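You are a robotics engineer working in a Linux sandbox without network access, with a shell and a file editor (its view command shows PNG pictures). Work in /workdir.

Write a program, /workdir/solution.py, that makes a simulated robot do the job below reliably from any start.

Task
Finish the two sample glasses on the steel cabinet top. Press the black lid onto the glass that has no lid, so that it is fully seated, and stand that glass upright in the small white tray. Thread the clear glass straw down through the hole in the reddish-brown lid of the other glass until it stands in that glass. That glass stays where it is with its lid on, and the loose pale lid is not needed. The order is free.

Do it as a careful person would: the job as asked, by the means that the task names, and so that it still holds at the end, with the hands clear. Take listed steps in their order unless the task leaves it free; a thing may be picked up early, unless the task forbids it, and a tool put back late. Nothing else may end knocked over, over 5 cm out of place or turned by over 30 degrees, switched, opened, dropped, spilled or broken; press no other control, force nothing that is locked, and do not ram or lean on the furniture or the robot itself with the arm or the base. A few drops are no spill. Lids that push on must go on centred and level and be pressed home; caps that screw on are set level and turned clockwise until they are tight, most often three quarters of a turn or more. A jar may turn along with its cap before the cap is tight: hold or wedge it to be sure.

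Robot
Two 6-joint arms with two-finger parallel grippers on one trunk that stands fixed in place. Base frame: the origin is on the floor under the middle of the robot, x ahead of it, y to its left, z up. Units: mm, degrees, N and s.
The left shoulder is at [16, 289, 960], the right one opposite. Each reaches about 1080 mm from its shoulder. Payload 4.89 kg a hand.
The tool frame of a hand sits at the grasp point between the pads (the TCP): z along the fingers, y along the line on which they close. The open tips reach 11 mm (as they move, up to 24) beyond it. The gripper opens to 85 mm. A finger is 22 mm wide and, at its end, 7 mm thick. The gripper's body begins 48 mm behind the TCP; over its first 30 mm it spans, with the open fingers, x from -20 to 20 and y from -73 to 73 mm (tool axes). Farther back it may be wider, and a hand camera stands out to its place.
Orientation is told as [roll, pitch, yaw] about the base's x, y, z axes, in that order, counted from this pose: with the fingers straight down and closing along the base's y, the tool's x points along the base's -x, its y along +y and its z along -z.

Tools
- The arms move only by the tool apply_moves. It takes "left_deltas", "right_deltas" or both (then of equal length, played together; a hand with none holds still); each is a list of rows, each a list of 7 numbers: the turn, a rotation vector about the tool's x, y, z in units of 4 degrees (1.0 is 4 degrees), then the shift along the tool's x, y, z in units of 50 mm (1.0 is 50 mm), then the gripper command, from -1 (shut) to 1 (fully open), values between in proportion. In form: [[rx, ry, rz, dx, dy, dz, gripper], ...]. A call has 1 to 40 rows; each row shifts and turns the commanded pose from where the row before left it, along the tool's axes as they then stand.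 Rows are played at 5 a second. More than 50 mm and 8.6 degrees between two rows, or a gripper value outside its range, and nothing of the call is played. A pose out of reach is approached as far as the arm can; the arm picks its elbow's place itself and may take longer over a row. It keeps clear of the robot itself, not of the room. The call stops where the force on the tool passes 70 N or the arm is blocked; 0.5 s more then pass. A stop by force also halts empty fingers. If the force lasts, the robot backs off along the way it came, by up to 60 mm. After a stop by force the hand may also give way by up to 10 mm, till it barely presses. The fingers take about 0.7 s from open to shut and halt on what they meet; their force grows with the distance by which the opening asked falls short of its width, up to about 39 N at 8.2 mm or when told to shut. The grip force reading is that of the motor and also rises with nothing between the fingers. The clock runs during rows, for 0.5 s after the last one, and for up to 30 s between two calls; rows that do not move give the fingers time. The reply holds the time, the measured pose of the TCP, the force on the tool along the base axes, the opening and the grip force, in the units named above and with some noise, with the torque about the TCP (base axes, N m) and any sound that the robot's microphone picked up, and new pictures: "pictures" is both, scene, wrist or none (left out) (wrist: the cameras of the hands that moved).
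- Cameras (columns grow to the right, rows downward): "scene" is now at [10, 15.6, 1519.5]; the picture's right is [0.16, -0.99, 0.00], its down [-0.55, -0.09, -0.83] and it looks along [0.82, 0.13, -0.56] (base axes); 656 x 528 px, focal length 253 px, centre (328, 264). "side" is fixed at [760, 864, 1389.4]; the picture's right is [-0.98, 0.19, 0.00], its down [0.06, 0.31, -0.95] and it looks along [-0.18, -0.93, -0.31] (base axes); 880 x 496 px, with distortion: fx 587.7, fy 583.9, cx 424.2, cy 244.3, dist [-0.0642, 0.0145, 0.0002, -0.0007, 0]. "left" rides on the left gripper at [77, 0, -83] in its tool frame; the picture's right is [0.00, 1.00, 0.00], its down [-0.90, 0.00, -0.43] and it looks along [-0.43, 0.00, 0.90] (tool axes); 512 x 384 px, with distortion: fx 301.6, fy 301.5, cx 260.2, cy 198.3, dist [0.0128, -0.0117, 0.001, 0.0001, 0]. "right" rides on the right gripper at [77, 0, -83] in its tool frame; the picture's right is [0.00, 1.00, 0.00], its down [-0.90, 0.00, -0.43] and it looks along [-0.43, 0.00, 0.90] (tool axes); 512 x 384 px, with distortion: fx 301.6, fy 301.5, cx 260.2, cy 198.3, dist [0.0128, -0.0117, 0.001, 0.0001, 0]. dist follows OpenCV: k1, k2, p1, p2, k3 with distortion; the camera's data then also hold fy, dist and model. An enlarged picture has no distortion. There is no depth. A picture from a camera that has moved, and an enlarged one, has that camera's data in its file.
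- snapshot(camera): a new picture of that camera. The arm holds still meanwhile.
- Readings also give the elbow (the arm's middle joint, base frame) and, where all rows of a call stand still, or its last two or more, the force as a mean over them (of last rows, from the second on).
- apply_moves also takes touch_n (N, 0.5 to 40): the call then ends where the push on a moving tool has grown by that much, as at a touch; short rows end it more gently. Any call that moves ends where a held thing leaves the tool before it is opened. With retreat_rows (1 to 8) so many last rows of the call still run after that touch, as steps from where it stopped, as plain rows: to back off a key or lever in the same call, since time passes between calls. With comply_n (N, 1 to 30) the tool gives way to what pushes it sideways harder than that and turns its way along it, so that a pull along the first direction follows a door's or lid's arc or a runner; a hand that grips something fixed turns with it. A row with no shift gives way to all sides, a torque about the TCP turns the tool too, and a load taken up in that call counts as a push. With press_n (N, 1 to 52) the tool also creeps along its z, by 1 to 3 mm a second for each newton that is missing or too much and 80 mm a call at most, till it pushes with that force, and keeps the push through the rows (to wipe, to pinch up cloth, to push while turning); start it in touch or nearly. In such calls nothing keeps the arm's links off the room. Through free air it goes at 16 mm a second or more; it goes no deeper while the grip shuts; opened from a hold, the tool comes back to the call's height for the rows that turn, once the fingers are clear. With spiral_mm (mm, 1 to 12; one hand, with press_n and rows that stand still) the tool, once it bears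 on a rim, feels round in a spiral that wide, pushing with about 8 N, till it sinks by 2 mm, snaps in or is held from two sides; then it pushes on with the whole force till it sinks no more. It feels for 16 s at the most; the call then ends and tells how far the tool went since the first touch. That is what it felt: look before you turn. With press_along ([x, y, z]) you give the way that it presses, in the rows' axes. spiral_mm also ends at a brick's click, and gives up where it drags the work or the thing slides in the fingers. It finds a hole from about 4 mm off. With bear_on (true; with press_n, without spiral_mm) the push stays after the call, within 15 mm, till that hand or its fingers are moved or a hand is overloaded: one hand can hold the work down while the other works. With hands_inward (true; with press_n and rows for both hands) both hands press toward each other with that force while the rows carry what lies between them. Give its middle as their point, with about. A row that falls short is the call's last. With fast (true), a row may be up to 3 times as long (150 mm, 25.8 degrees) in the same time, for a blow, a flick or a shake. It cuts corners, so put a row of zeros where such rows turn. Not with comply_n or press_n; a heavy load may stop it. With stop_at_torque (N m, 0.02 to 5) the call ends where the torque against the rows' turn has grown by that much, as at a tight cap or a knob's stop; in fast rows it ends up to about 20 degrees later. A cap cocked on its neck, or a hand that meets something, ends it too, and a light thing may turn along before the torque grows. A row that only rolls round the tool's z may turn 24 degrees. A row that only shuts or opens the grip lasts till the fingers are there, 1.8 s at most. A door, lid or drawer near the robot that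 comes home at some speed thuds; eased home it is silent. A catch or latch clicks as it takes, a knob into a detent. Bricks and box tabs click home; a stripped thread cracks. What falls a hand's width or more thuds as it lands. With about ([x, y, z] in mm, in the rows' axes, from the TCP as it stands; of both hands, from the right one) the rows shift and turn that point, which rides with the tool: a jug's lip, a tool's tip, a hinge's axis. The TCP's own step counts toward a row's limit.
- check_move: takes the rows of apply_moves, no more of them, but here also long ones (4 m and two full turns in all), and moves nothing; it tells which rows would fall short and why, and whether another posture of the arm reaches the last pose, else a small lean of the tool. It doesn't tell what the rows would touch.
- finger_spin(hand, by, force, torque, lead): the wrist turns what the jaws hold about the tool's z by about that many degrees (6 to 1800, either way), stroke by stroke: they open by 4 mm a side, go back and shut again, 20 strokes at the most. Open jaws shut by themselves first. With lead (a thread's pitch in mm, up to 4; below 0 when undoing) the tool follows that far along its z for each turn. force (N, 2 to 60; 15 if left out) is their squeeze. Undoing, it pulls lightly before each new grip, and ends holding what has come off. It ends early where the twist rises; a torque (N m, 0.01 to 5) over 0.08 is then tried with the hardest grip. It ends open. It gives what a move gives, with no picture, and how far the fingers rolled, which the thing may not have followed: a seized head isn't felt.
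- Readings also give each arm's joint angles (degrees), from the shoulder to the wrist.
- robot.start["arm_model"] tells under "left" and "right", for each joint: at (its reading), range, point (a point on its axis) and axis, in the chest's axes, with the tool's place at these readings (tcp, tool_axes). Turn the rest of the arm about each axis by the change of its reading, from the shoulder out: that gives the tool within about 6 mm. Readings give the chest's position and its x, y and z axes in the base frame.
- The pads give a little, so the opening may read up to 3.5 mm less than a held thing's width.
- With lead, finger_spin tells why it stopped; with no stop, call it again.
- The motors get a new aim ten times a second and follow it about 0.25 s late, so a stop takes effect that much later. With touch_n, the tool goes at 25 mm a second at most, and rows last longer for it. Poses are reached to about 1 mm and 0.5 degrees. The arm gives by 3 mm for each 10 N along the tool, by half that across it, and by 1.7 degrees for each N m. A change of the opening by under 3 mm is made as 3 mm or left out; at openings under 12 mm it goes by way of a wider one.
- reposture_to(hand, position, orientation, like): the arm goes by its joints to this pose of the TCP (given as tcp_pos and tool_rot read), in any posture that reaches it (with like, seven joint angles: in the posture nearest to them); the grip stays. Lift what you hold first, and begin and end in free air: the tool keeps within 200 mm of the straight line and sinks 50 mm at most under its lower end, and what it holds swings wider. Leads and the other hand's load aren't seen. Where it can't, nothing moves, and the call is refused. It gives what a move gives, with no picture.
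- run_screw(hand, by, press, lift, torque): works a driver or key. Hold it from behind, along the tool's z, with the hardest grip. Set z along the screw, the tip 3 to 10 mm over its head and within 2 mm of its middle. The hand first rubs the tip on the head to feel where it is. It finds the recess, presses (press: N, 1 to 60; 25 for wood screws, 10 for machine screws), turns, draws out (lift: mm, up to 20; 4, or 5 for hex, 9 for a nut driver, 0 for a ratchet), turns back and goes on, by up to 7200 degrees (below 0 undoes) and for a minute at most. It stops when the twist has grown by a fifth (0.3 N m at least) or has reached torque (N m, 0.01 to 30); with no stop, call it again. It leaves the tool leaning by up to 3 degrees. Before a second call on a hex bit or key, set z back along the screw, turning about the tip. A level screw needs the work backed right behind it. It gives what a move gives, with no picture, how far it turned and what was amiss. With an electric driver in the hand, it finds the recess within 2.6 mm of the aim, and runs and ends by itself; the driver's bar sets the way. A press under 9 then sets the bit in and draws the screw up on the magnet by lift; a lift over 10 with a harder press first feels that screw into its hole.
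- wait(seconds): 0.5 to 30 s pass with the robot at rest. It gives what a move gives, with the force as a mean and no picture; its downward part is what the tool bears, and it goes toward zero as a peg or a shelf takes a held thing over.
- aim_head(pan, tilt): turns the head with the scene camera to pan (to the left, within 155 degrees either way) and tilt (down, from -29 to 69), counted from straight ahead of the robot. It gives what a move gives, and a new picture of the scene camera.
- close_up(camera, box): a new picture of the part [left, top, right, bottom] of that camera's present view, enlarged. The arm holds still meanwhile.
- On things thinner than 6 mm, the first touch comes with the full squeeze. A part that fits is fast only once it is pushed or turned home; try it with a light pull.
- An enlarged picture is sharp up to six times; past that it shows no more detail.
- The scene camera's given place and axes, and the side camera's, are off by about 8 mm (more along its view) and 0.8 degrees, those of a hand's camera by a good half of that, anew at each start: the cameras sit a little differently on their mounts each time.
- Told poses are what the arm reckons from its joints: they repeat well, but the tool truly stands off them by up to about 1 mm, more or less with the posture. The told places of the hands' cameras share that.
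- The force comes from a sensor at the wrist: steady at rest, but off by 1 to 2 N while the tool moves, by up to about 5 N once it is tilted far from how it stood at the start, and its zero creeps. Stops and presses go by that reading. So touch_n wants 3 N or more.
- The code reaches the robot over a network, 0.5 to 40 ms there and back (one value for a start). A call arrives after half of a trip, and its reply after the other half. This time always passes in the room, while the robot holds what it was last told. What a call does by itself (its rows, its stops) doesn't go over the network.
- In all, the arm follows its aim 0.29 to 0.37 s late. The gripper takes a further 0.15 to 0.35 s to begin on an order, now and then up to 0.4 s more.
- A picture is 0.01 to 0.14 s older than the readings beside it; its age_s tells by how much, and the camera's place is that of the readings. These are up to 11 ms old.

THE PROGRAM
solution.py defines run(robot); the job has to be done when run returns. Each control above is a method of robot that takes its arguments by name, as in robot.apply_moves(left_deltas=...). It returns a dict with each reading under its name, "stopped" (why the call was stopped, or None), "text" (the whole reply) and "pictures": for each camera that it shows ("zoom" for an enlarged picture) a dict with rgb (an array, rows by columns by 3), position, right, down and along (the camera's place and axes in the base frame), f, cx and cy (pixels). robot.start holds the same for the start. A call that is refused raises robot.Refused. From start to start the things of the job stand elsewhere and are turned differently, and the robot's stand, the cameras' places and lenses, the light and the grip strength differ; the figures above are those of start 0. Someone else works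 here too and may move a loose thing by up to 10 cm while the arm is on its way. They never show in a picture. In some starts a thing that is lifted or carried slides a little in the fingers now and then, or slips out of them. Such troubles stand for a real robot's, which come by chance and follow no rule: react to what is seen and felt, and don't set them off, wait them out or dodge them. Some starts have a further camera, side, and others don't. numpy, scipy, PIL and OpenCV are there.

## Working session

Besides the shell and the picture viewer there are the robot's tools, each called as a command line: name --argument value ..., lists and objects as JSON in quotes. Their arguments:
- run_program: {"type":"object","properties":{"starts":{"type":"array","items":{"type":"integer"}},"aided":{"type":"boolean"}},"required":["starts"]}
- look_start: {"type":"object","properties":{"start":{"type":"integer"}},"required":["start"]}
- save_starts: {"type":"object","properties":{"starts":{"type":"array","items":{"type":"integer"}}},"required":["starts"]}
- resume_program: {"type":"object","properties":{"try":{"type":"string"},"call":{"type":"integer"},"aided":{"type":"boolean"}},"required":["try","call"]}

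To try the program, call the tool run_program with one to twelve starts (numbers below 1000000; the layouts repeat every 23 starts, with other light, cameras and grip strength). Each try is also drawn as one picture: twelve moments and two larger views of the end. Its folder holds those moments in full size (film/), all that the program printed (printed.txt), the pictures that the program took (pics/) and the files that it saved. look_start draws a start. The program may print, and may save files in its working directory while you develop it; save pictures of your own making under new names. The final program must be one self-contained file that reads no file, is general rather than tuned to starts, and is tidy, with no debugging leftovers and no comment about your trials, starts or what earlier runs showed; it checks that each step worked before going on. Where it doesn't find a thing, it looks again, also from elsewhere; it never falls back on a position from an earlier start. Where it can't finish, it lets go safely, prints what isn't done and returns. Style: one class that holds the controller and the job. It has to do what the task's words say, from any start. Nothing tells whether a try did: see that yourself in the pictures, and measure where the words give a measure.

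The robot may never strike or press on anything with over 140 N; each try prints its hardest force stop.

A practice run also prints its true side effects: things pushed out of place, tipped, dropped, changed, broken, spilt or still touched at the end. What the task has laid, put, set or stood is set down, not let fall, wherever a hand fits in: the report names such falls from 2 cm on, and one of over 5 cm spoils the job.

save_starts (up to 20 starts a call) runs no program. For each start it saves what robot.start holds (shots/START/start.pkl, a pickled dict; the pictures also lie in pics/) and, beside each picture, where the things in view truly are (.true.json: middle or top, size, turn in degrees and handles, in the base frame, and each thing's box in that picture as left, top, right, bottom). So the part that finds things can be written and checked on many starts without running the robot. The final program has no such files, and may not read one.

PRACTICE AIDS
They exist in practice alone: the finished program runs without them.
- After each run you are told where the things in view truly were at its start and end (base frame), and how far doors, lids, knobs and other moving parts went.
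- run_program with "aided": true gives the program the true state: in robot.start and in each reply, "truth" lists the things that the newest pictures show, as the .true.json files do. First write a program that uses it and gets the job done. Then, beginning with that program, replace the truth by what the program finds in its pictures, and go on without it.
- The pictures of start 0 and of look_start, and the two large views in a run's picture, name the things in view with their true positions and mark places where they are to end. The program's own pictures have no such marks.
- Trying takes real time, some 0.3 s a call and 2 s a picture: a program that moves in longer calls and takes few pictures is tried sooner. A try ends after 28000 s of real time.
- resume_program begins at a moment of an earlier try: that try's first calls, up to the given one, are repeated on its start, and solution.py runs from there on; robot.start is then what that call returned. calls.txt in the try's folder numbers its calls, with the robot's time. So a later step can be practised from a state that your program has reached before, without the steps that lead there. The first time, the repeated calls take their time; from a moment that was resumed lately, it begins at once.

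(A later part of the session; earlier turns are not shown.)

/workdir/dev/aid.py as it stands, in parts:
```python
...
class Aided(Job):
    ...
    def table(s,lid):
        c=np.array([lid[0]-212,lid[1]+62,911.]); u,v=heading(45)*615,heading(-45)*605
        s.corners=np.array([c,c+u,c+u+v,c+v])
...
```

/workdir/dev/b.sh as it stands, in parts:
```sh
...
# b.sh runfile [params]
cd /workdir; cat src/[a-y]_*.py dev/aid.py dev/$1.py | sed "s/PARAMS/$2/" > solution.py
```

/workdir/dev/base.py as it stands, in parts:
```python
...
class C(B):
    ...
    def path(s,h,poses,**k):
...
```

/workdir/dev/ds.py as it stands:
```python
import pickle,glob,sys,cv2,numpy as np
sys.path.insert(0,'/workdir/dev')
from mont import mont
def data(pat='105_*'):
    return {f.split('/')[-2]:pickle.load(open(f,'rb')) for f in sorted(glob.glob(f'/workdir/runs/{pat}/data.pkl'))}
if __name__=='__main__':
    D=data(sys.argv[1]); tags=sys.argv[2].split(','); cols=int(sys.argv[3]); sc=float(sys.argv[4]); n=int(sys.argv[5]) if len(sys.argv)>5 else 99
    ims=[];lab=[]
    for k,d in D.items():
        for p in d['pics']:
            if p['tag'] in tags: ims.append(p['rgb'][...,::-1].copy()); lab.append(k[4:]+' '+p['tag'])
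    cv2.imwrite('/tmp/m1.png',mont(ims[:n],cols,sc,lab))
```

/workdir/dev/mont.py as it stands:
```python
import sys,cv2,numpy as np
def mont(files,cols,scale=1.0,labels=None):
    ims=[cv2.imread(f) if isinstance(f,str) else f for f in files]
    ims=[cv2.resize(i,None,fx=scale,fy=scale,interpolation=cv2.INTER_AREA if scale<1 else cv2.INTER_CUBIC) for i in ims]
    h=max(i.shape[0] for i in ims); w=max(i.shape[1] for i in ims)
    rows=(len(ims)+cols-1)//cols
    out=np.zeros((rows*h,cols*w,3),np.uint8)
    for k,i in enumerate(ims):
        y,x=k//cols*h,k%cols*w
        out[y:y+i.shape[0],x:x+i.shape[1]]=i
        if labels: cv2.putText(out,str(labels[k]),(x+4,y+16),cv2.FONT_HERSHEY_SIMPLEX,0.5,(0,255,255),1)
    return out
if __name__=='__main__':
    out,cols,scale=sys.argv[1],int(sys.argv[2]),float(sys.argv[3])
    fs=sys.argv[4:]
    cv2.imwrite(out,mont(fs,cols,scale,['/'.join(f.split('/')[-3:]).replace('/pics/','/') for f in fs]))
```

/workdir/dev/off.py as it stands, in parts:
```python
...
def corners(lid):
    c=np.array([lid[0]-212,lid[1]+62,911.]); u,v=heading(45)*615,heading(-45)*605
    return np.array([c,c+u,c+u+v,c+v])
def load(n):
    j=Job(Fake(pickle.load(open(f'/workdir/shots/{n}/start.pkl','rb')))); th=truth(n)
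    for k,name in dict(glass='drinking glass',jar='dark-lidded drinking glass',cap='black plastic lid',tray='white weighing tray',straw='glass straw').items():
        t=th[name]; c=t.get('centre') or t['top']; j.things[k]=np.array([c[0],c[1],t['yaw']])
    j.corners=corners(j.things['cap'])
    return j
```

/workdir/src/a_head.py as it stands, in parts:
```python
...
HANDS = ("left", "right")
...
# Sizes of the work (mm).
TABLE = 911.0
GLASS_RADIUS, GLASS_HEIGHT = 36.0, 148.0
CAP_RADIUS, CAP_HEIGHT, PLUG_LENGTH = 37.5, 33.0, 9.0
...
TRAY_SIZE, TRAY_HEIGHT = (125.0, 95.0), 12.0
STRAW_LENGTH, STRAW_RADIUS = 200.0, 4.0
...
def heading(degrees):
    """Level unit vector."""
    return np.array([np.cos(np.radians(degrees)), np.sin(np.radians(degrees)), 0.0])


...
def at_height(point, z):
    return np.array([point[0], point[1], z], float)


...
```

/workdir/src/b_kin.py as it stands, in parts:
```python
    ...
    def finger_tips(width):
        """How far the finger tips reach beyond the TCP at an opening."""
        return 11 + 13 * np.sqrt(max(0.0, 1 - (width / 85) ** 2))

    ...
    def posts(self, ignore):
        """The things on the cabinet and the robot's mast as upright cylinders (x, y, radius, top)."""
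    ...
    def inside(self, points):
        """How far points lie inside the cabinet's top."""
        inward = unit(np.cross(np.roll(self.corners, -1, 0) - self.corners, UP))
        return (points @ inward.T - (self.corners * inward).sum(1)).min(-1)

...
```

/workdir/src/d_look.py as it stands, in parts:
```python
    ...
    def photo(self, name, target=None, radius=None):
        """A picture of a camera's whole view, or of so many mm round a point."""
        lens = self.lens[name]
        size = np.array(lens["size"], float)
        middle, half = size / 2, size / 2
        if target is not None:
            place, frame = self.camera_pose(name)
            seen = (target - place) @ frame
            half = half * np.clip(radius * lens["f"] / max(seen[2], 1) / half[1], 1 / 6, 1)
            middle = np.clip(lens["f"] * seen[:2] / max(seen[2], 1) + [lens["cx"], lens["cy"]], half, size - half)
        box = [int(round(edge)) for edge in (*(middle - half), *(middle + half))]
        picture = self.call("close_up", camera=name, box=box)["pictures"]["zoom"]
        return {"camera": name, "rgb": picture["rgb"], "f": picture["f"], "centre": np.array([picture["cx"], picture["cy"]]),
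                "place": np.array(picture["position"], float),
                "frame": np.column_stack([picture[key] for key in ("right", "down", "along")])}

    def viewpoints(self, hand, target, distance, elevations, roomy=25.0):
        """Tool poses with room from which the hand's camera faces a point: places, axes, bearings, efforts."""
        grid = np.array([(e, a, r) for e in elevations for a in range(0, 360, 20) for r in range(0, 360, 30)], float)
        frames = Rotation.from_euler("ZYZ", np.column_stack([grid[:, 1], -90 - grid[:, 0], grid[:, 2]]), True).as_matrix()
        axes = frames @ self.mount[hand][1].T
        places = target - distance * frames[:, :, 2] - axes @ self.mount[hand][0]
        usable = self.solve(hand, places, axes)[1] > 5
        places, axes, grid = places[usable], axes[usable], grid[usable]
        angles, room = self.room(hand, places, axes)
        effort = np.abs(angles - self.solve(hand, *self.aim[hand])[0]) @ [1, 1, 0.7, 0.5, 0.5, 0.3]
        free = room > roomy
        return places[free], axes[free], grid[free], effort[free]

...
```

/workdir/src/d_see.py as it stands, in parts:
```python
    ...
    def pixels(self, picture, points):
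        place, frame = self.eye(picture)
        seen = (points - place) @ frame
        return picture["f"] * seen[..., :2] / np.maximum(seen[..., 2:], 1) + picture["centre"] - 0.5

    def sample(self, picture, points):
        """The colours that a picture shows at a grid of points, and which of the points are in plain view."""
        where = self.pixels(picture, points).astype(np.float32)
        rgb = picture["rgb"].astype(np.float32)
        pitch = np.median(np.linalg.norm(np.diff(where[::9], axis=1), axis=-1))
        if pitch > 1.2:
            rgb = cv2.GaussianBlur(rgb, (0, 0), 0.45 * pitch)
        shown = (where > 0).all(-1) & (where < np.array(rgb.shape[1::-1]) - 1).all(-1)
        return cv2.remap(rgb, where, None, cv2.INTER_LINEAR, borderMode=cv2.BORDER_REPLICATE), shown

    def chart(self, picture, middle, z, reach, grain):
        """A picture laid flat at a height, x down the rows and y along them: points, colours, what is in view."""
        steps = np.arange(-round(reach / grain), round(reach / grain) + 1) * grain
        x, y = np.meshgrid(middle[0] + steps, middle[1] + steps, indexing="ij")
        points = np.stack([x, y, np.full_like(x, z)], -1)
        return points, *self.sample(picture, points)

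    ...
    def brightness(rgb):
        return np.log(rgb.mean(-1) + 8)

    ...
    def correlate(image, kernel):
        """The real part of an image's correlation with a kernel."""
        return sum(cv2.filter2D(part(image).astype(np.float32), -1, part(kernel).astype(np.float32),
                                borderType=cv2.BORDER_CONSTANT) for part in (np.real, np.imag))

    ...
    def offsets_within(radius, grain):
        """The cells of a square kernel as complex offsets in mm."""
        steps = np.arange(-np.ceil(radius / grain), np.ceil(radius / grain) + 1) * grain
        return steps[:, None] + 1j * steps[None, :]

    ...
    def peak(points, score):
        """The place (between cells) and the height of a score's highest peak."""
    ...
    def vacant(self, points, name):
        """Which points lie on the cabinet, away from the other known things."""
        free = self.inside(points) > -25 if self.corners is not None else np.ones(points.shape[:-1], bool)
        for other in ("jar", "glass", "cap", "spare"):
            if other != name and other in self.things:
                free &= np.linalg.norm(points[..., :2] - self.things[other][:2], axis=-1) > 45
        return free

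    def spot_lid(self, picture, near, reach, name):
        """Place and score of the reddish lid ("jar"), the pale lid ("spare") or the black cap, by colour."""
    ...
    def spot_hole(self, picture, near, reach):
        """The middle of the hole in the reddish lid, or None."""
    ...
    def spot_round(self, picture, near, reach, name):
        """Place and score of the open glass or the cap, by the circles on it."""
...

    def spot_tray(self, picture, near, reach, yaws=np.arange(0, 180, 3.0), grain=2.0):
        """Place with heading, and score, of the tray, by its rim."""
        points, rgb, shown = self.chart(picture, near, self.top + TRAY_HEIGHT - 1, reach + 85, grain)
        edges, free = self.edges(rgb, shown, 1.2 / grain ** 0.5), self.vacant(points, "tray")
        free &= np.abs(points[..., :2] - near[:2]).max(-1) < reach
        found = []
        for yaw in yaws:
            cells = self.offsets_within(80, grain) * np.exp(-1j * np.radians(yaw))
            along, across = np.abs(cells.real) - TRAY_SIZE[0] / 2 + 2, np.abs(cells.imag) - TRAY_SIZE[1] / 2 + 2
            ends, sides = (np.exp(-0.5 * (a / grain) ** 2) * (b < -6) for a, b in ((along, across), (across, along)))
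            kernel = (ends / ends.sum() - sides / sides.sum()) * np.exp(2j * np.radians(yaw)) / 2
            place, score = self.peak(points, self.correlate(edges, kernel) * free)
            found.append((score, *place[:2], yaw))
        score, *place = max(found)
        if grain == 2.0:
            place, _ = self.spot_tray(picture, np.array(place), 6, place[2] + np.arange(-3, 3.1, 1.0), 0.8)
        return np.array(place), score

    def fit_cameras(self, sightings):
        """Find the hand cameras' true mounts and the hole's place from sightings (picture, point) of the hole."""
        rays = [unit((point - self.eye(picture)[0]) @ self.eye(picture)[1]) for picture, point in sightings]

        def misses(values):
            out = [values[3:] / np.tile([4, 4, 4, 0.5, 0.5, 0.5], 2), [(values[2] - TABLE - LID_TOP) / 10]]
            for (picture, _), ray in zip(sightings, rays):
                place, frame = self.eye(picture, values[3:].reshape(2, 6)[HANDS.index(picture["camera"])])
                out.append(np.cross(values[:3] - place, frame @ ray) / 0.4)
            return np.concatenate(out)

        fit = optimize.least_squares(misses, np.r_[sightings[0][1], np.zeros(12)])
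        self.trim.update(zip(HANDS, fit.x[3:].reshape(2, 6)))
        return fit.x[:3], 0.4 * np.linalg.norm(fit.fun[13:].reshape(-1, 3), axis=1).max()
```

View /tmp/m1.png

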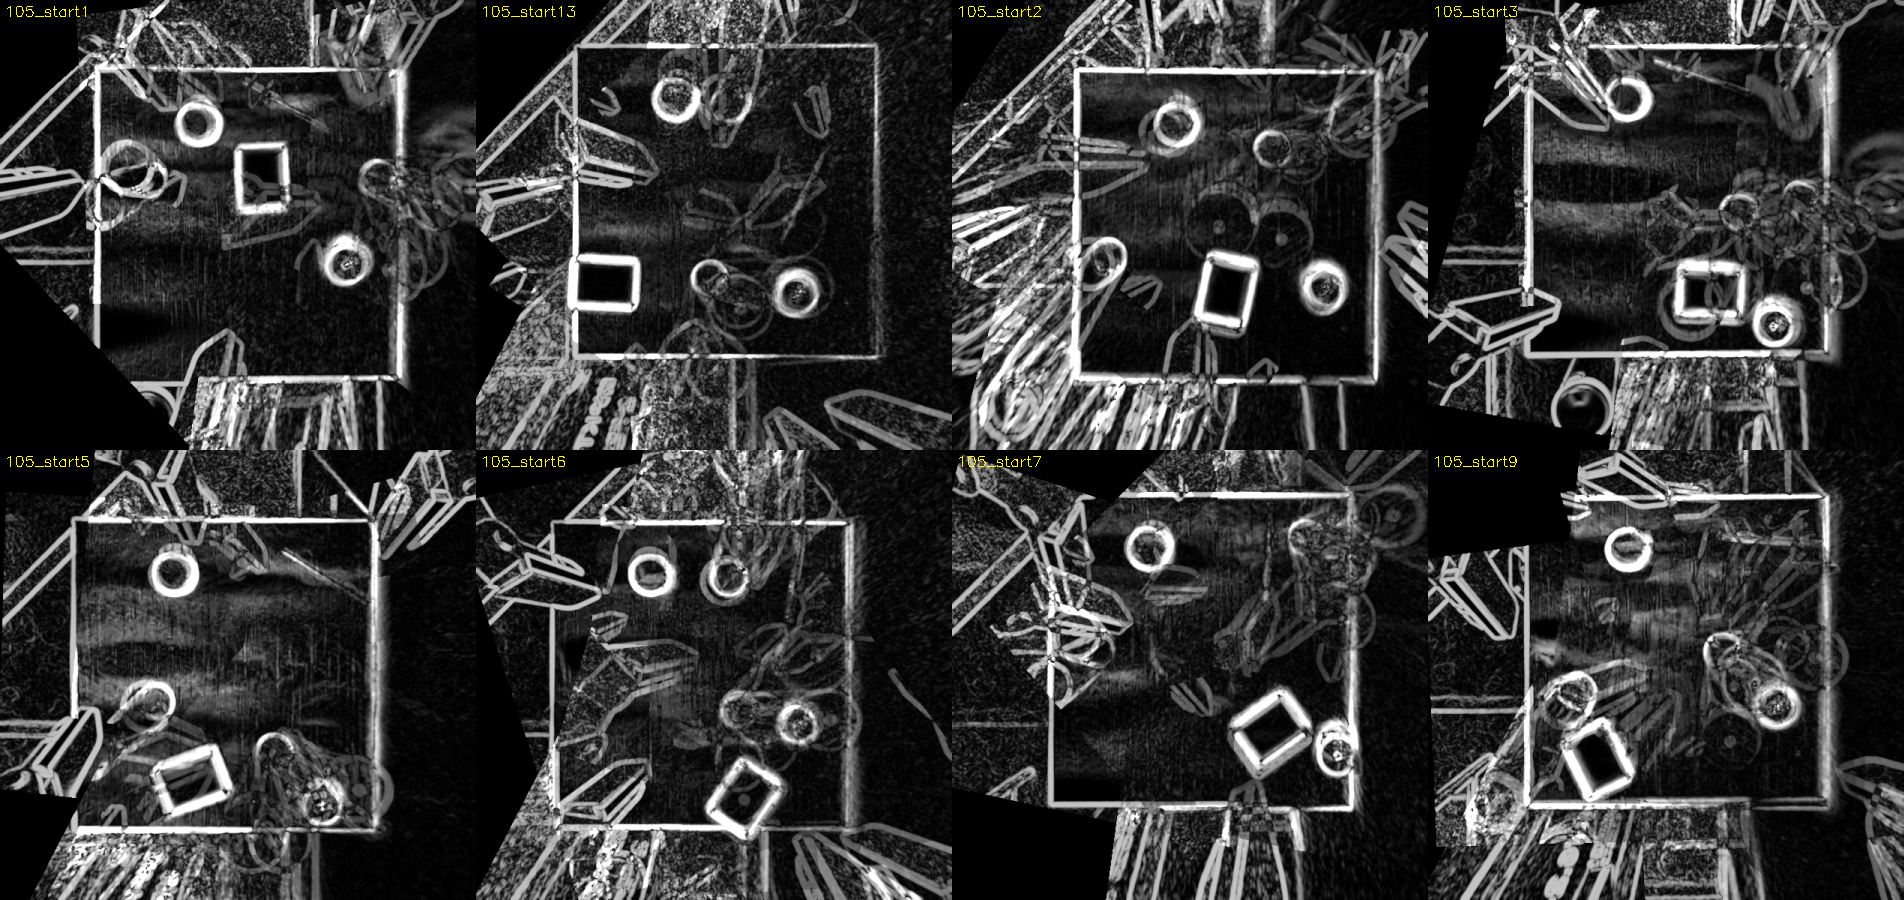

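```bash
cd /workdir; python - <<'E'
import re
s=open('src/d_see.py').read()
# sample with arm mask
s=s.replace('''        shown = (where > 0).all(-1) & (where < np.array(rgb.shape[1::-1]) - 1).all(-1)
        return cv2''','''        shown = cv2.remap(picture["open"], where, None, cv2.INTER_NEAREST) > 0
        return cv2''')
a=s.index('    def spot_tray'); b=s.index('    def fit_cameras')
s=s[:a]+'''    def spot_oblong(self, pictures, near, reach, z, size, yaws, grain, name=None):
        """Place with heading, and score, of a level rectangle, by its edges."""
        radius, edges, count = np.hypot(*size) / 2 + 2 * grain, 0, 0
        for picture in pictures:
            points, rgb, shown = self.chart(picture, near, z, reach + radius, grain)
            edges, count = edges + self.edges(rgb, shown, 1.2 / min(grain, 2) ** 0.5), count + shown
        free = np.abs(points[..., :2] - near[:2]).max(-1) < reach
        if name:
            free &= self.vacant(points, name)
        found = []
        for yaw in yaws:
            cells = self.offsets_within(radius, grain) * np.exp(-1j * np.radians(yaw))
            along, across = np.abs(cells.real) - size[0] / 2, np.abs(cells.imag) - size[1] / 2
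            ends, sides = (np.exp(-0.5 * (a / grain) ** 2) * (b < -6) for a, b in ((along, across), (across, along)))
            kernel = (ends / ends.sum() - sides / sides.sum()) * np.exp(2j * np.radians(yaw)) / 2
            place, score = self.peak(points, self.correlate(edges / np.maximum(count, 1), kernel) * free)
            found.append((score, *place[:2], yaw))
        score, *place = max(found)
        return np.array(place), score

    def spot_tray(self, picture, near, reach):
        """Place with heading, and score, of the tray, by its rim."""
        z, size = self.top + TRAY_HEIGHT - 1, np.array(TRAY_SIZE) - 4
        place, score = self.spot_oblong([picture], near, reach, z, size, np.arange(0, 180, 3.0), 2.0, "tray")
        return self.spot_oblong([picture], place, 6, z, size, place[2] + np.arange(-3, 3.1, 1), 0.8)[0], score

    def fit_cabinet(self, pictures, near, reach, spread):
        """Find the corners of the cabinet's top: near, left, far, right. The wall runs along the last two."""
        yaws = near[2] + np.arange(-spread, spread + 0.1, 2.0)
        place, score = self.spot_oblong(pictures, near, reach, self.top, CABINET, yaws, 6.0)
        place, _ = self.spot_oblong(pictures, place, 12, self.top, CABINET, place[2] + np.arange(-1.5, 1.6, 0.5), 3.0)
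        along, across = CABINET[0] / 2 * heading(place[2]), CABINET[1] / 2 * heading(place[2] - 90)
        self.corners = at_height(place, self.top) + [-along - across, along - across, along + across, across - along]
        return place, score

    def concentric(self, picture, near, z, inner, outer):
        """The middle, at a height, about which the edges between two radii are most nearly circles."""
        radii, angles = np.arange(inner, outer, 0.2), np.radians(np.arange(0, 360, 2.0))
        fan = radii[:, None] * np.stack([np.cos(angles), np.sin(angles), 0 * angles], 1)[:, None]

        def roundness(offset):
            rgb, shown = self.sample(picture, at_height(near[:2] + offset, z) + fan)
            slope = ndimage.gaussian_filter1d(self.brightness(rgb), 2.0, axis=1, order=1)
            slope = slope / (np.sqrt((slope ** 2).mean(1, keepdims=True)) + 0.003) * shown
            return (slope.mean(0) ** 2).mean()

        start = max((np.array([x, y]) for x in np.arange(-4, 4.1, 1.0) for y in np.arange(-4, 4.1, 1.0)), key=roundness)
        fit = optimize.minimize(lambda offset: -roundness(offset), start, method="Nelder-Mead",
                                options={"initial_simplex": start + np.eye(3)[:, :2] / 2, "xatol": 0.03, "fatol": 1.0})
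        return at_height(near[:2] + fit.x, z), -fit.fun

    def in_sight(self, picture, points, name):
        """Which points on the cabinet no other thing hides or borders."""
        eye, clear = self.eye(picture)[0], np.abs(self.inside(points)) > 9
        for x, y, radius, top in self.posts((name,))[1:]:
            ray = (eye - points)[..., :2] * min(1.0, (top - self.top) / (eye[2] - self.top))
            offset = [x, y] - points[..., :2]
            share = np.clip((offset * ray).sum(-1) / ((ray * ray).sum(-1) + 1e-6), 0, 1)
            clear &= np.linalg.norm(offset - share[..., None] * ray, axis=-1) > radius + 12
        return clear & (self.inside(points) > 0)

    def spot_straw(self, pictures, near, reach, yaws=np.arange(0, 180, 1.5), grain=1.4):
        """Place with heading, and score, of the lying straw: a narrow streak that differs from what lies beside it."""
        layers = []
        for picture in pictures:
            points, rgb, shown = self.chart(picture, near, self.top + STRAW_RADIUS, reach + 150, grain)
            shown &= self.in_sight(picture, points, "straw")
            light = self.brightness(rgb)
            detail = light - cv2.GaussianBlur(light, (0, 0), 3.5 / grain)
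            if shown.any():
                detail = np.tanh(detail / (7 * np.median(np.abs(detail[shown])) + 1e-4))
                layers.append((detail * shown).astype(np.float32))
        size, found = len(points), []

        def mean(image, along, across):
            return cv2.blur(image, (int(across / grain) | 1, int(along / grain) | 1), borderType=cv2.BORDER_CONSTANT)

        for yaw in yaws if layers else ():
            warp = cv2.getRotationMatrix2D(((size - 1) / 2,) * 2, -yaw, 1)
            streak = 0
            for detail in layers:
                energy = mean(mean(cv2.warpAffine(detail, warp, (size, size)), 25, 0) ** 2, 0, 8) + 0.002
                beside = np.maximum(*(np.roll(mean(energy, 25, 14), int(side / grain), 1) for side in (-16, 16)))
                streak = streak + np.clip(np.log(energy / beside.clip(0.002)), -0.3, 1.3) / len(layers)
            score = 1.4 * mean(streak, STRAW_LENGTH, 3) - 0.4 * 1.5 * mean(streak, 1.5 * STRAW_LENGTH, 3) * 1.0
            steps = (np.arange(size) - (size - 1) / 2) * grain
            turned = at_height(near, 0) + steps[:, None, None] * heading(yaw) + steps[:, None] * heading(yaw + 90)
            place, best = self.peak(turned, score * (np.hypot(steps[:, None], steps) < reach))
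            found.append((best, *place[:2], yaw))
        score, *place = max(found, default=(0.0, *near))
        return np.array(place), score

'''+s[b:]
open('src/d_see.py','w').write(s)
s=open('src/a_head.py').read()
s=s.replace('TABLE = 911.0\n','TABLE, CABINET = 911.0, (618.0, 600.0)\n')
open('src/a_head.py','w').write(s)
s=open('src/d_look.py').read()
a=s.index('        return {"camera": name'); b=s.index('    def viewpoints')
s=s[:a]+'''        picture = {"camera": name, "rgb": picture["rgb"], "f": picture["f"],
                   "centre": np.array([picture["cx"], picture["cy"]]), "place": np.array(picture["position"], float),
                   "frame": np.column_stack([picture[key] for key in ("right", "down", "along")])}
        return picture | {"open": self.past_fingers(picture, *self.pose(name)) if name in HANDS
                          else np.ones(picture["rgb"].shape[:2], np.uint8)}

    def past_fingers(self, picture, place, axes):
        """Which pixels of a hand camera's picture its own fingers leave open."""
        width = self.width(picture["camera"])
        mask = np.ones(picture["rgb"].shape[:2], np.uint8)
        for side in (1, -1):
            finger = [[x, side * (width / 2 + y), z] for x in (-15, 15)
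                      for y, z in ((-4, self.finger_tips(width) + 5), (12, self.finger_tips(width) + 5), (-4, -45), (36, -45))]
            outline = self.pixels(picture, place + np.array(finger) @ axes.T)
            cv2.fillConvexPoly(mask, cv2.convexHull(outline.astype(np.int32)), 0)
        return mask

'''+s[b:]
open('src/d_look.py','w').write(s)
s=open('dev/off.py').read()
s=s.replace("lid[0]-212,lid[1]+62,911.]); u,v=heading(45)*615,heading(-45)*605","lid[0]-219,lid[1]+64,911.]); u,v=heading(45)*618,heading(-45)*600")
s+='''
def prep(j,d):
    for p in d['pics']:
        if 'open' in p: continue
        if p['camera'] in HANDS:
            pose=p['pose'][p['camera']] if isinstance(p['pose'],dict) else p['pose']
            p['open']=j.past_fingers(p,*pose)
        else: p['open']=np.ones(p['rgb'].shape[:2],np.uint8)
def serr(p,t):
    e=p-t; a=(e[2]+90)%180-90; return np.array([e[:2]@heading(t[2])[:2],e[:2]@heading(t[2]+90)[:2],a])
'''
open('dev/off.py','w').write(s)
s=open('dev/aid.py').read()
s=s.replace("lid[0]-212,lid[1]+62,911.]); u,v=heading(45)*615,heading(-45)*605","lid[0]-219,lid[1]+64,911.]); u,v=heading(45)*618,heading(-45)*600")
open('dev/aid.py','w').write(s)
E
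cat > dev/v1.py <<'E'
import sys,time; sys.path.insert(0,'/workdir/dev')
from off import *
from ds import data
for k,d in data(sys.argv[1]).items():
    n=int(k.split('start')[1]); j=load(n); T=j.things; j.things={}; prep(j,d); C=j.corners.copy()
    P=lambda tag:[p for p in d['pics'] if p['tag']==tag]
    out=[]; h=P('head')[0]; mid=np.array([650,50,45.]); t=time.time()
    cab,s=j.fit_cabinet([h],mid,160,12); print(k,'cab',cab-[*C.mean(0)[:2],45],'%.2f %.1fs'%(s,time.time()-t))
    for name in ('jar','spare','cap'):
        p,s=j.spot_lid(h,mid,450,name); j.things[name]=p; out.append('%s %s %.2f'%(name,(p-T[name])[:2] if name in T else p[:2],s))
    p,s=j.spot_tray(h,mid,420); j.things['tray']=p; out.append('tray %s %.2f'%(serr(p,T['tray']),s))
    p,s=j.spot_round(h,mid,420,'glass'); j.things['glass']=p; out.append('glass %s %.2f'%((p-T['glass'])[:2],s)); t=time.time()
    p,s=j.spot_straw([h],cab,400); out.append('straw %s %.2f %.1fs'%(serr(p,T['straw']),s,time.time()-t))
    print('   head',*out); out=[]
    S=[(p,j.spot_hole(p,T['jar'],60)) for p in P('jar')]
    hole,miss=j.fit_cameras([s for s in S if s[1] is not None])
    cab,s=j.fit_cabinet(P('wide'),cab,60,4); out.append('cab %s %.2f'%(cab-[*C.mean(0)[:2],45],s))
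    j.things={k:T[k] for k in ('jar','cap','glass','tray')}|{'spare':j.things['spare']}
    for tag,name,z,r in (('glass','glass',1059,(27,38)),('cap','cap',943,(30,40))):
        p,s=j.spot_round(P(tag)[0],T[name]+[20,-10,0],120,name); p,c=j.concentric(P(tag)[0],p,z,*r); out.append('%s %s %.2f %.2f'%(tag,(p-T[name])[:2],s,c))
    p,s=j.spot_tray(P('tray')[0],T['tray']+[20,10,0],120);  out.append('tray %s %.2f'%(serr(p,T['tray']),s))
    p,s=j.spot_straw(P('straw'),T['straw']+[20,10,0],120); out.append('straw %s %.2f'%(serr(p,T['straw']),s))
    print('   hand',*out)
E
python dev/v1.py '105_*'
```

```text
105_start1 cab [ 5.6 10.5  0. ] 0.55 0.3s
   head jar [41.3  0.2] 0.35 spare [918.6  -7.4] 0.20 cap [19.3  8.3] 0.34 tray [16.6 -3.8  0. ] 0.89 glass [13.8 14.5] 0.62 straw [-28.1  -7.7   2.5] 1.30 2.8s
   hand cab [-1.  -2.3  0. ] 0.20 glass [-0.2 -0.7] 0.66 0.72 cap [-0.6 -0.8] 0.82 0.90 tray [-2.5 -3.4 -1. ] 0.76 straw [-4.9  2.  -0.5] 1.25
105_start13 cab [9.9 8.8 0. ] 0.70 0.2s
   head jar [16.8  8.1] 0.41 spare [907.8  77.5] 0.19 cap [9.8 4.8] 0.36 tray [-1.7  8.3  0. ] 0.92 glass [8.7 2.3] 0.68 straw [-146.3 -245.3  -26. ] 1.18 3.5s
   hand cab [1.3 1.2 0. ] 0.33 glass [ 1.4 -0.3] 0.65 0.71 cap [ 1.2 -0.2] 0.80 0.90 tray [1.7 2.1 0. ] 0.70 straw [-6.3  1.6  1. ] 1.24
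105_start2 cab [16.3  0.4 -0.5] 0.61 0.3s
   head jar [14.6 -2.6] 0.43 spare [979.4 -21. ] 0.20 cap [17.4 -0.1] 0.34 tray [-3.9 10.4 -2. ] 0.87 glass [19.9  1.8] 0.66 straw [298.7 253.8 -17. ] 1.11 3.3s
   hand cab [ 1.2 -1.   0.5] 0.45 glass [-0.1  0.4] 0.67 0.70 cap [1.1 0. ] 0.84 0.88 tray [-0.2  1.4  0. ] 0.77 straw [ -8.3 -89.6 -18.5] 1.26
105_start3 cab [ 2.1 -0.2  0.5] 0.67 0.2s
   head jar [17.7 -5.1] 0.40 spare [984.3  63.6] 0.21 cap [ 9.3 -7.2] 0.36 tray [4.6 2.  0. ] 0.85 glass [13.  -5.4] 0.60 straw [-21.2   2.2  -1. ] 1.25 3.7s
   hand cab [-0.7 -2.7  0.5] 0.19 glass [ 1.6 -1.7] 0.71 0.86 cap [-1.4 -1.3] 0.88 0.89 tray [ 1.9 -0.4  0. ] 0.75 straw [-1.3  3.3 -1. ] 1.32
105_start5 cab [  3.1 -10.7   0. ] 0.74 0.3s
   head jar [ 3.4 -9.5] 0.44 spare [986.4 137.4] 0.19 cap [  5.8 -11.1] 0.36 tray [12.7 -4.1  0. ] 0.74 glass [  4.5 -10.3] 0.72 straw [  65.5 -613.9  -32. ] 1.28 3.0s
   hand cab [ 5.  -3.9  0.5] 0.19 glass [ 0.  -0.9] 0.66 0.85 cap [-1.2 -0.3] 0.87 0.92 tray [ 3.2 -0.5  1. ] 0.62 straw [-98.4  22.   58. ] 1.31
105_start6 cab [10.8 14.3 -0.5] 0.68 0.2s
   head jar [22.3 14.3] 0.41 spare [895.   55.6] 0.21 cap [14.3 10.9] 0.36 tray [-15.7  15.2  -2. ] 0.75 glass [-206.3  103.3] 0.58 straw [-141.6  -52.6  -59. ] 1.29 2.6s
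   hand cab [ 1.7 -6.1  0. ] 0.31 glass [ 0.5 -1. ] 0.74 0.84 cap [-0.2 -0.3] 0.83 0.89 tray [0.3 1.4 0. ] 0.71 straw [  3.6 106.7 -11. ] 1.20
105_start7 cab [  6.6 -22.   -0.5] 0.59 0.2s
   head jar [ 10.7 -32. ] 0.40 spare [1006.5  -58. ] 0.19 cap [  9.5 -24.8] 0.36 tray [33.9  1.2 -1. ] 0.89 glass [ 10.6 -21.9] 0.72 straw [18.2 25.6 -1. ] 1.29 2.6s
   hand cab [ 3.6  6.5 -1. ] 0.28 glass [-0.2 -1.3] 0.68 0.79 cap [-1.4  0.2] 0.80 0.91 tray [ 0.3 -0.4  0. ] 0.59 straw [ 33.5 -96.8  87.5] 0.95
105_start9 cab [-3.9 -1.7  0.5] 0.74 0.2s
   head jar [-0.5  2.5] 0.45 spare [873.8 -23.9] 0.18 cap [ 5.1 -1.7] 0.37 tray [-7.3  0.1 -1. ] 0.69 glass [-0.2 -1. ] 0.72 straw [2.  4.3 1. ] 1.29 2.6s
   hand cab [ 0.5 -3.2  0.5] 0.38 glass [1.4 2.9] 0.76 0.74 cap [-0.2 -0.9] 0.90 0.88 tray [2.4 0.2 0. ] 0.62 straw [114.5  52.8  83.5] 1.24
```

```bash
cd /workdir; cat > dev/v4.py <<'E'
import sys,time; sys.path.insert(0,'/workdir/dev')
from off import *
from ds import data
from mont import mont
ims=[];lab=[]
for k,d in data('105_*').items():
    n=int(k.split('start')[1]); j=load(n); T=j.things; prep(j,d)
    P=lambda tag:[p for p in d['pics'] if p['tag']==tag]
    S=[(p,j.spot_hole(p,T['jar'],60)) for p in P('jar')]
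    hole,miss=j.fit_cameras([s for s in S if s[1] is not None])
    pic=P('straw')[0]; grain=1.4
    p,s=j.spot_straw([pic],T['straw'],120)
    points,rgb,shown=j.chart(pic,T['straw'],915,230,grain); shown&=j.in_sight(pic,points,'straw')
    light=j.brightness(rgb); detail=light-cv2.GaussianBlur(light,(0,0),3.5/grain); detail=np.tanh(detail/(7*np.median(np.abs(detail[shown]))+1e-4))*shown
    im=cv2.resize((128+127*detail).astype(np.uint8),None,fx=1.5,fy=1.5)[...,None].repeat(3,2).copy()
    for q,c in ((p,(0,0,255)),(T['straw'],(0,255,0))):
        for e in (-100,100):
            u=((q[:2]+e*heading(q[2])[:2]-T['straw'][:2]+230)/grain*1.5).astype(int); cv2.circle(im,(int(u[1]),int(u[0])),6,c,1)
    ims.append(im); lab.append(k+' %.2f'%s)
cv2.imwrite('/tmp/m1.png',mont(ims,4,1,lab))
E
python dev/v4.py
```

```text
(no output)
```

View /tmp/m1.png

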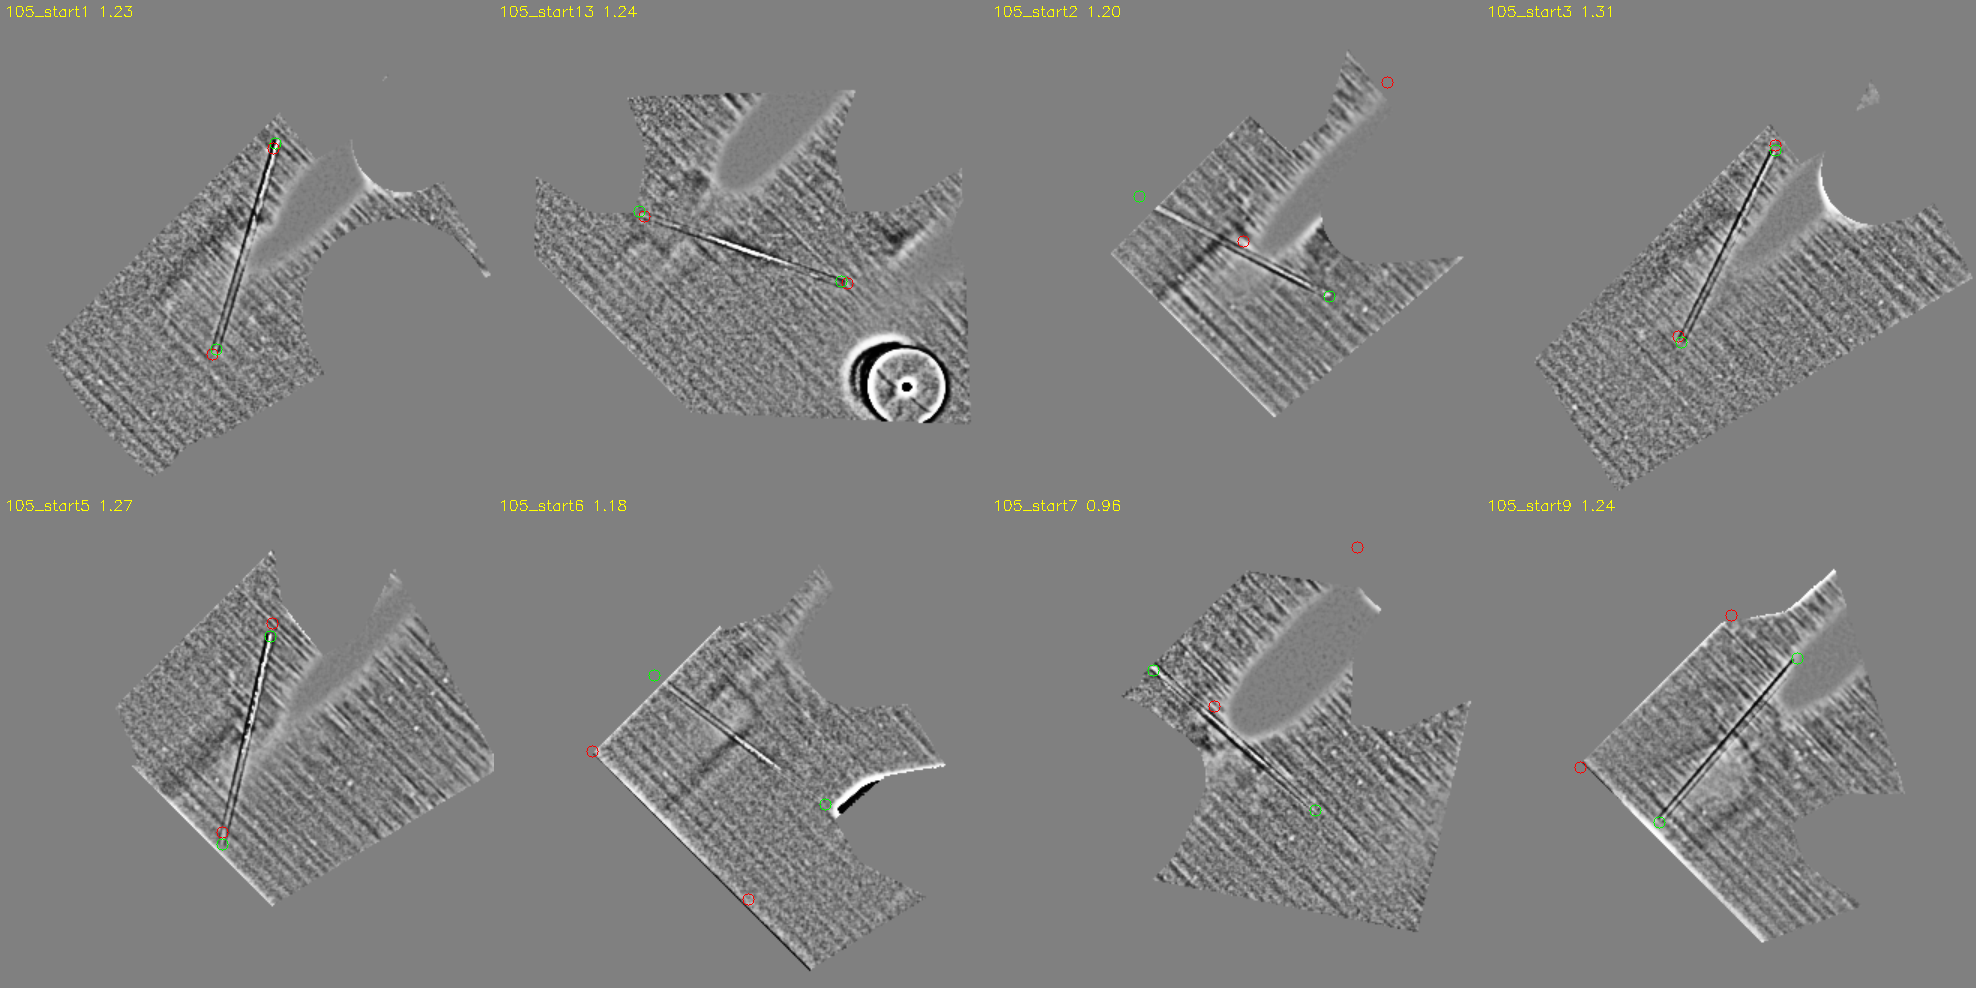

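```bash
cd /workdir; python - <<'E'
s=open('src/d_see.py').read()
s=s.replace('''            light = self.brightness(rgb)
            detail = light - cv2.GaussianBlur(light, (0, 0), 3.5 / grain)
''','''            shown = ndimage.binary_erosion(shown, iterations=3)
            detail = self.brightness(rgb)
            for _ in range(2):
                detail = detail - cv2.GaussianBlur(detail, (0, 0), 2.6 / grain)
''').replace("1.4 * mean(streak, STRAW_LENGTH, 3) - 0.4 * 1.5 * mean(streak, 1.5 * STRAW_LENGTH, 3) * 1.0","1.4 * mean(streak, STRAW_LENGTH, 3) - 0.6 * mean(streak, 1.5 * STRAW_LENGTH, 3)")
open('src/d_see.py','w').write(s)
E
cat > dev/v5.py <<'E'
import sys,time; sys.path.insert(0,'/workdir/dev')
from off import *
from ds import data
def both(j,pics,near,reach,T):
    p,s=j.spot_straw(pics,near,reach)
    # decoy score: hide the true straw
    old=j.in_sight
    def ins(pic,pts,name):
        d=pts[...,:2]-T[:2]; return old(pic,pts,name)&~((abs(d@heading(T[2])[:2])<135)&(abs(d@heading(T[2]+90)[:2])<(35 if pic['camera']=='scene' else 18)))
    j.in_sight=ins; q,s2=j.spot_straw(pics,near,reach); del j.in_sight
    return '%s %.2f/%.2f'%(serr(p,T).round().astype(int),s,s2)
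for k,d in (data('105_*') if '5' in sys.argv[1] else {}).items():
    n=int(k.split('start')[1]); j=load(n); T=j.things; j.things={}; prep(j,d)
    P=lambda tag:[p for p in d['pics'] if p['tag']==tag]
    h=P('head')[0]; mid=np.array([650,50,45.]); cab,s=j.fit_cabinet([h],mid,160,12)
    for name in ('jar','spare','cap'): j.things[name]=j.spot_lid(h,mid,450,name)[0]
    j.things['tray']=j.spot_tray(h,mid,420)[0]; j.things['glass']=j.spot_round(h,T['glass'],60,'glass')[0]
    out=[both(j,[h],cab,400,T['straw'])]
    S=[(p,j.spot_hole(p,T['jar'],60)) for p in P('jar')]; j.fit_cameras([s for s in S if s[1] is not None])
    j.things=T|{'spare':j.things['spare']}; j.corners=load(n).corners
    print(k,*out,both(j,P('straw'),T['straw'],120,T['straw']),sep=' | ')
for k,d in (data('106_*') if '6' in sys.argv[1] else {}).items():
    n=int(k.split('start')[1]); j=load(n); T=j.things; prep(j,d)
    pics=[p for p in d['pics'] if p['tag'][0]=='s' or p['tag']=='hs']
    print(k,*[p['tag']+both(j,[p],T['straw'],110,T['straw']) for p in pics],sep=' | ')
    print('    fused',both(j,pics[2:4],T['straw'],110,T['straw']),both(j,[pics[2],pics[4]],T['straw'],110,T['straw']),both(j,pics[1:],T['straw'],110,T['straw']))
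E
python dev/v5.py 5 & python dev/v5.py 6 > /tmp/o6; wait; cat /tmp/o6
```

```text
105_start1 | [-6 -7  0] 1.28/0.93 | [ 7  1 -2] 1.24/0.38
105_start13 | [-147 -245  -28] 1.17/1.17 | [2 1 1] 1.31/0.83
105_start2 | [307 251 -18] 1.17/1.17 | [11 -2  0] 1.23/0.59
105_start3 | [0 2 2] 1.26/1.26 | [-4  2 -1] 1.29/0.50
105_start5 | [-14  10   2] 1.28/1.25 | [11  1  1] 1.30/0.47
105_start6 | [-211 -296   -8] 1.13/1.13 | [-5  1  0] 1.08/0.97
105_start7 | [21 25  0] 1.30/1.14 | [11 -1  0] 1.12/0.81
105_start9 | [-1  4  1] 1.26/1.19 | [ 0 -2  0] 1.32/0.74
106_start13 | hs[-79 -11 -28] 0.84/0.37 | s25_90[-2  7 -2] 1.06/0.67 | s45_90[4 4 1] 1.29/0.54 | s45_45[-4 -2  1] 1.26/0.61 | s45_0[-7  6  1] 1.27/0.70 | s25_0[1 3 1] 1.27/0.51 | s65_90[2 0 1] 1.27/0.85
    fused [-3  2  0] 1.13/0.53 [-3  5  1] 1.27/0.60 [-1  3  0] 1.05/0.42
106_start19 | hs[-20   1   0] 1.30/0.99 | s25_90[-11   8  -1] 1.24/0.88 | s45_90[ 1  1 -2] 1.22/0.75 | s45_45[-9  2 -1] 1.29/1.07 | s45_0[-4  3 -4] 1.27/0.54 | s25_0[-23   2   0] 1.28/0.61 | s65_90[-5  3 -1] 1.26/0.73
    fused [-3  1 -2] 1.25/0.85 [-6  2 -2] 1.23/0.56 [-9  4 -1] 1.13/0.64
106_start2 | hs[-47  98  73] 1.14/1.01 | s25_90[11 -6  1] 0.97/0.64 | s45_90[14  0  1] 1.10/0.52 | s45_45[12 -2  1] 1.25/0.71 | s45_0[14 -5  1] 1.32/0.55 | s25_0[19 -6 -2] 1.24/0.61 | s65_90[12  2  1] 1.21/1.17
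    fused [11 -2  1] 1.16/0.49 [12 -2  1] 1.15/0.36 [12 -2  1] 1.02/0.25
106_start3 | hs[1 3 2] 1.26/0.92 | s25_90[-5 -1  0] 1.19/0.95 | s45_90[-2 -1  0] 1.31/1.12 | s45_45[ 0 -2 -2] 1.31/1.28 | s45_0[-1  2  2] 1.28/0.51 | s25_0[-5  2 -1] 1.28/0.64 | s65_90[ 1 -2 -2] 1.30/0.62
    fused [-2 -1 -1] 1.27/1.18 [-2  1  0] 1.28/0.70 [-4  0  0] 1.22/0.68
106_start6 | hs[85  0 84] 1.22/0.95 | s25_90[83 -6 80] 1.20/1.00 | s45_90[87 11 82] 1.17/0.95 | s45_45[-3  6  1] 1.31/0.65 | s45_0[-2  3  1] 1.20/0.74 | s25_0[ 5 -2  0] 1.22/1.19 | s65_90[ 83 -14  80] 1.25/1.08
    fused [-3  7  1] 1.08/0.79 [-3  4  1] 0.95/0.48 [-5  4  0] 0.80/0.55
106_start7 | hs[ 4 24 -2] 1.21/1.01 | s25_90[-7 -1 -1] 1.17/0.80 | s45_90[-5 -3  0] 1.26/0.80 | s45_45[ 6 -4  0] 1.30/0.80 | s45_0[-7 -2 -2] 1.24/0.84 | s25_0[ 8 -3  0] 1.23/0.52 | s65_90[ 6 -1 -1] 1.26/1.01
    fused [-2 -3 -1] 1.27/0.77 [-5 -2  0] 1.23/0.77 [-2 -2 -1] 1.20/0.62
```

```bash
cd /workdir; python - <<'E'
s=open('src/d_see.py').read()
s=s.replace('''            shown = ndimage.binary_erosion(shown, iterations=3)
            detail = self.brightness(rgb)
''','''            detail = self.brightness(rgb)
            ground = cv2.medianBlur((46 * detail).astype(np.uint8), 15)
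            steps = cv2.morphologyEx(ground, cv2.MORPH_GRADIENT, np.ones((5, 5)))
            shown = ndimage.binary_erosion(shown & (steps < 7), iterations=3)
''')
open('src/d_see.py','w').write(s)
E
cat > dev/v4.py <<'E'
import sys,time; sys.path.insert(0,'/workdir/dev')
from off import *
from ds import data
from mont import mont
ims=[];lab=[]
for k,d in data('105_*').items():
    n=int(k.split('start')[1]); j=load(n); T=j.things; j.things={}; prep(j,d)
    P=lambda tag:[p for p in d['pics'] if p['tag']==tag]
    h=pic=P('head')[0]; mid=np.array([650,50,45.]); cab,s=j.fit_cabinet([h],mid,160,12)
    for name in ('jar','spare','cap'): j.things[name]=j.spot_lid(h,mid,450,name)[0]
    j.things['tray']=j.spot_tray(h,mid,420)[0]; j.things['glass']=j.spot_round(h,T['glass'],60,'glass')[0]
    grain=1.4; R=440
    p,s=j.spot_straw([pic],cab,400)
    points,rgb,shown=j.chart(pic,cab,915,R,grain); shown&=j.in_sight(pic,points,'straw')
    detail=j.brightness(rgb)
    ground = cv2.medianBlur((46 * detail).astype(np.uint8), 15)
    steps = cv2.morphologyEx(ground, cv2.MORPH_GRADIENT, np.ones((5, 5)))
    shown = ndimage.binary_erosion(shown & (steps < 7), iterations=3)
    for _ in range(2): detail=detail-cv2.GaussianBlur(detail,(0,0),2.6/grain)
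    detail=np.tanh(detail/(7*np.median(np.abs(detail[shown]))+1e-4))*shown
    im=(128+127*detail).astype(np.uint8)[...,None].repeat(3,2).copy()
    for q,c in ((p,(0,0,255)),(T['straw'],(0,255,0))):
        for e in (-100,100):
            u=((q[:2]+e*heading(q[2])[:2]-cab[:2]+R)/grain).astype(int); cv2.circle(im,(int(u[1]),int(u[0])),6,c,1)
    ims.append(im); lab.append(k+' %.2f'%s)
cv2.imwrite('/tmp/m1.png',mont(ims[:6],3,1,lab))
E
python dev/v4.py
```

```text
(no output)
```

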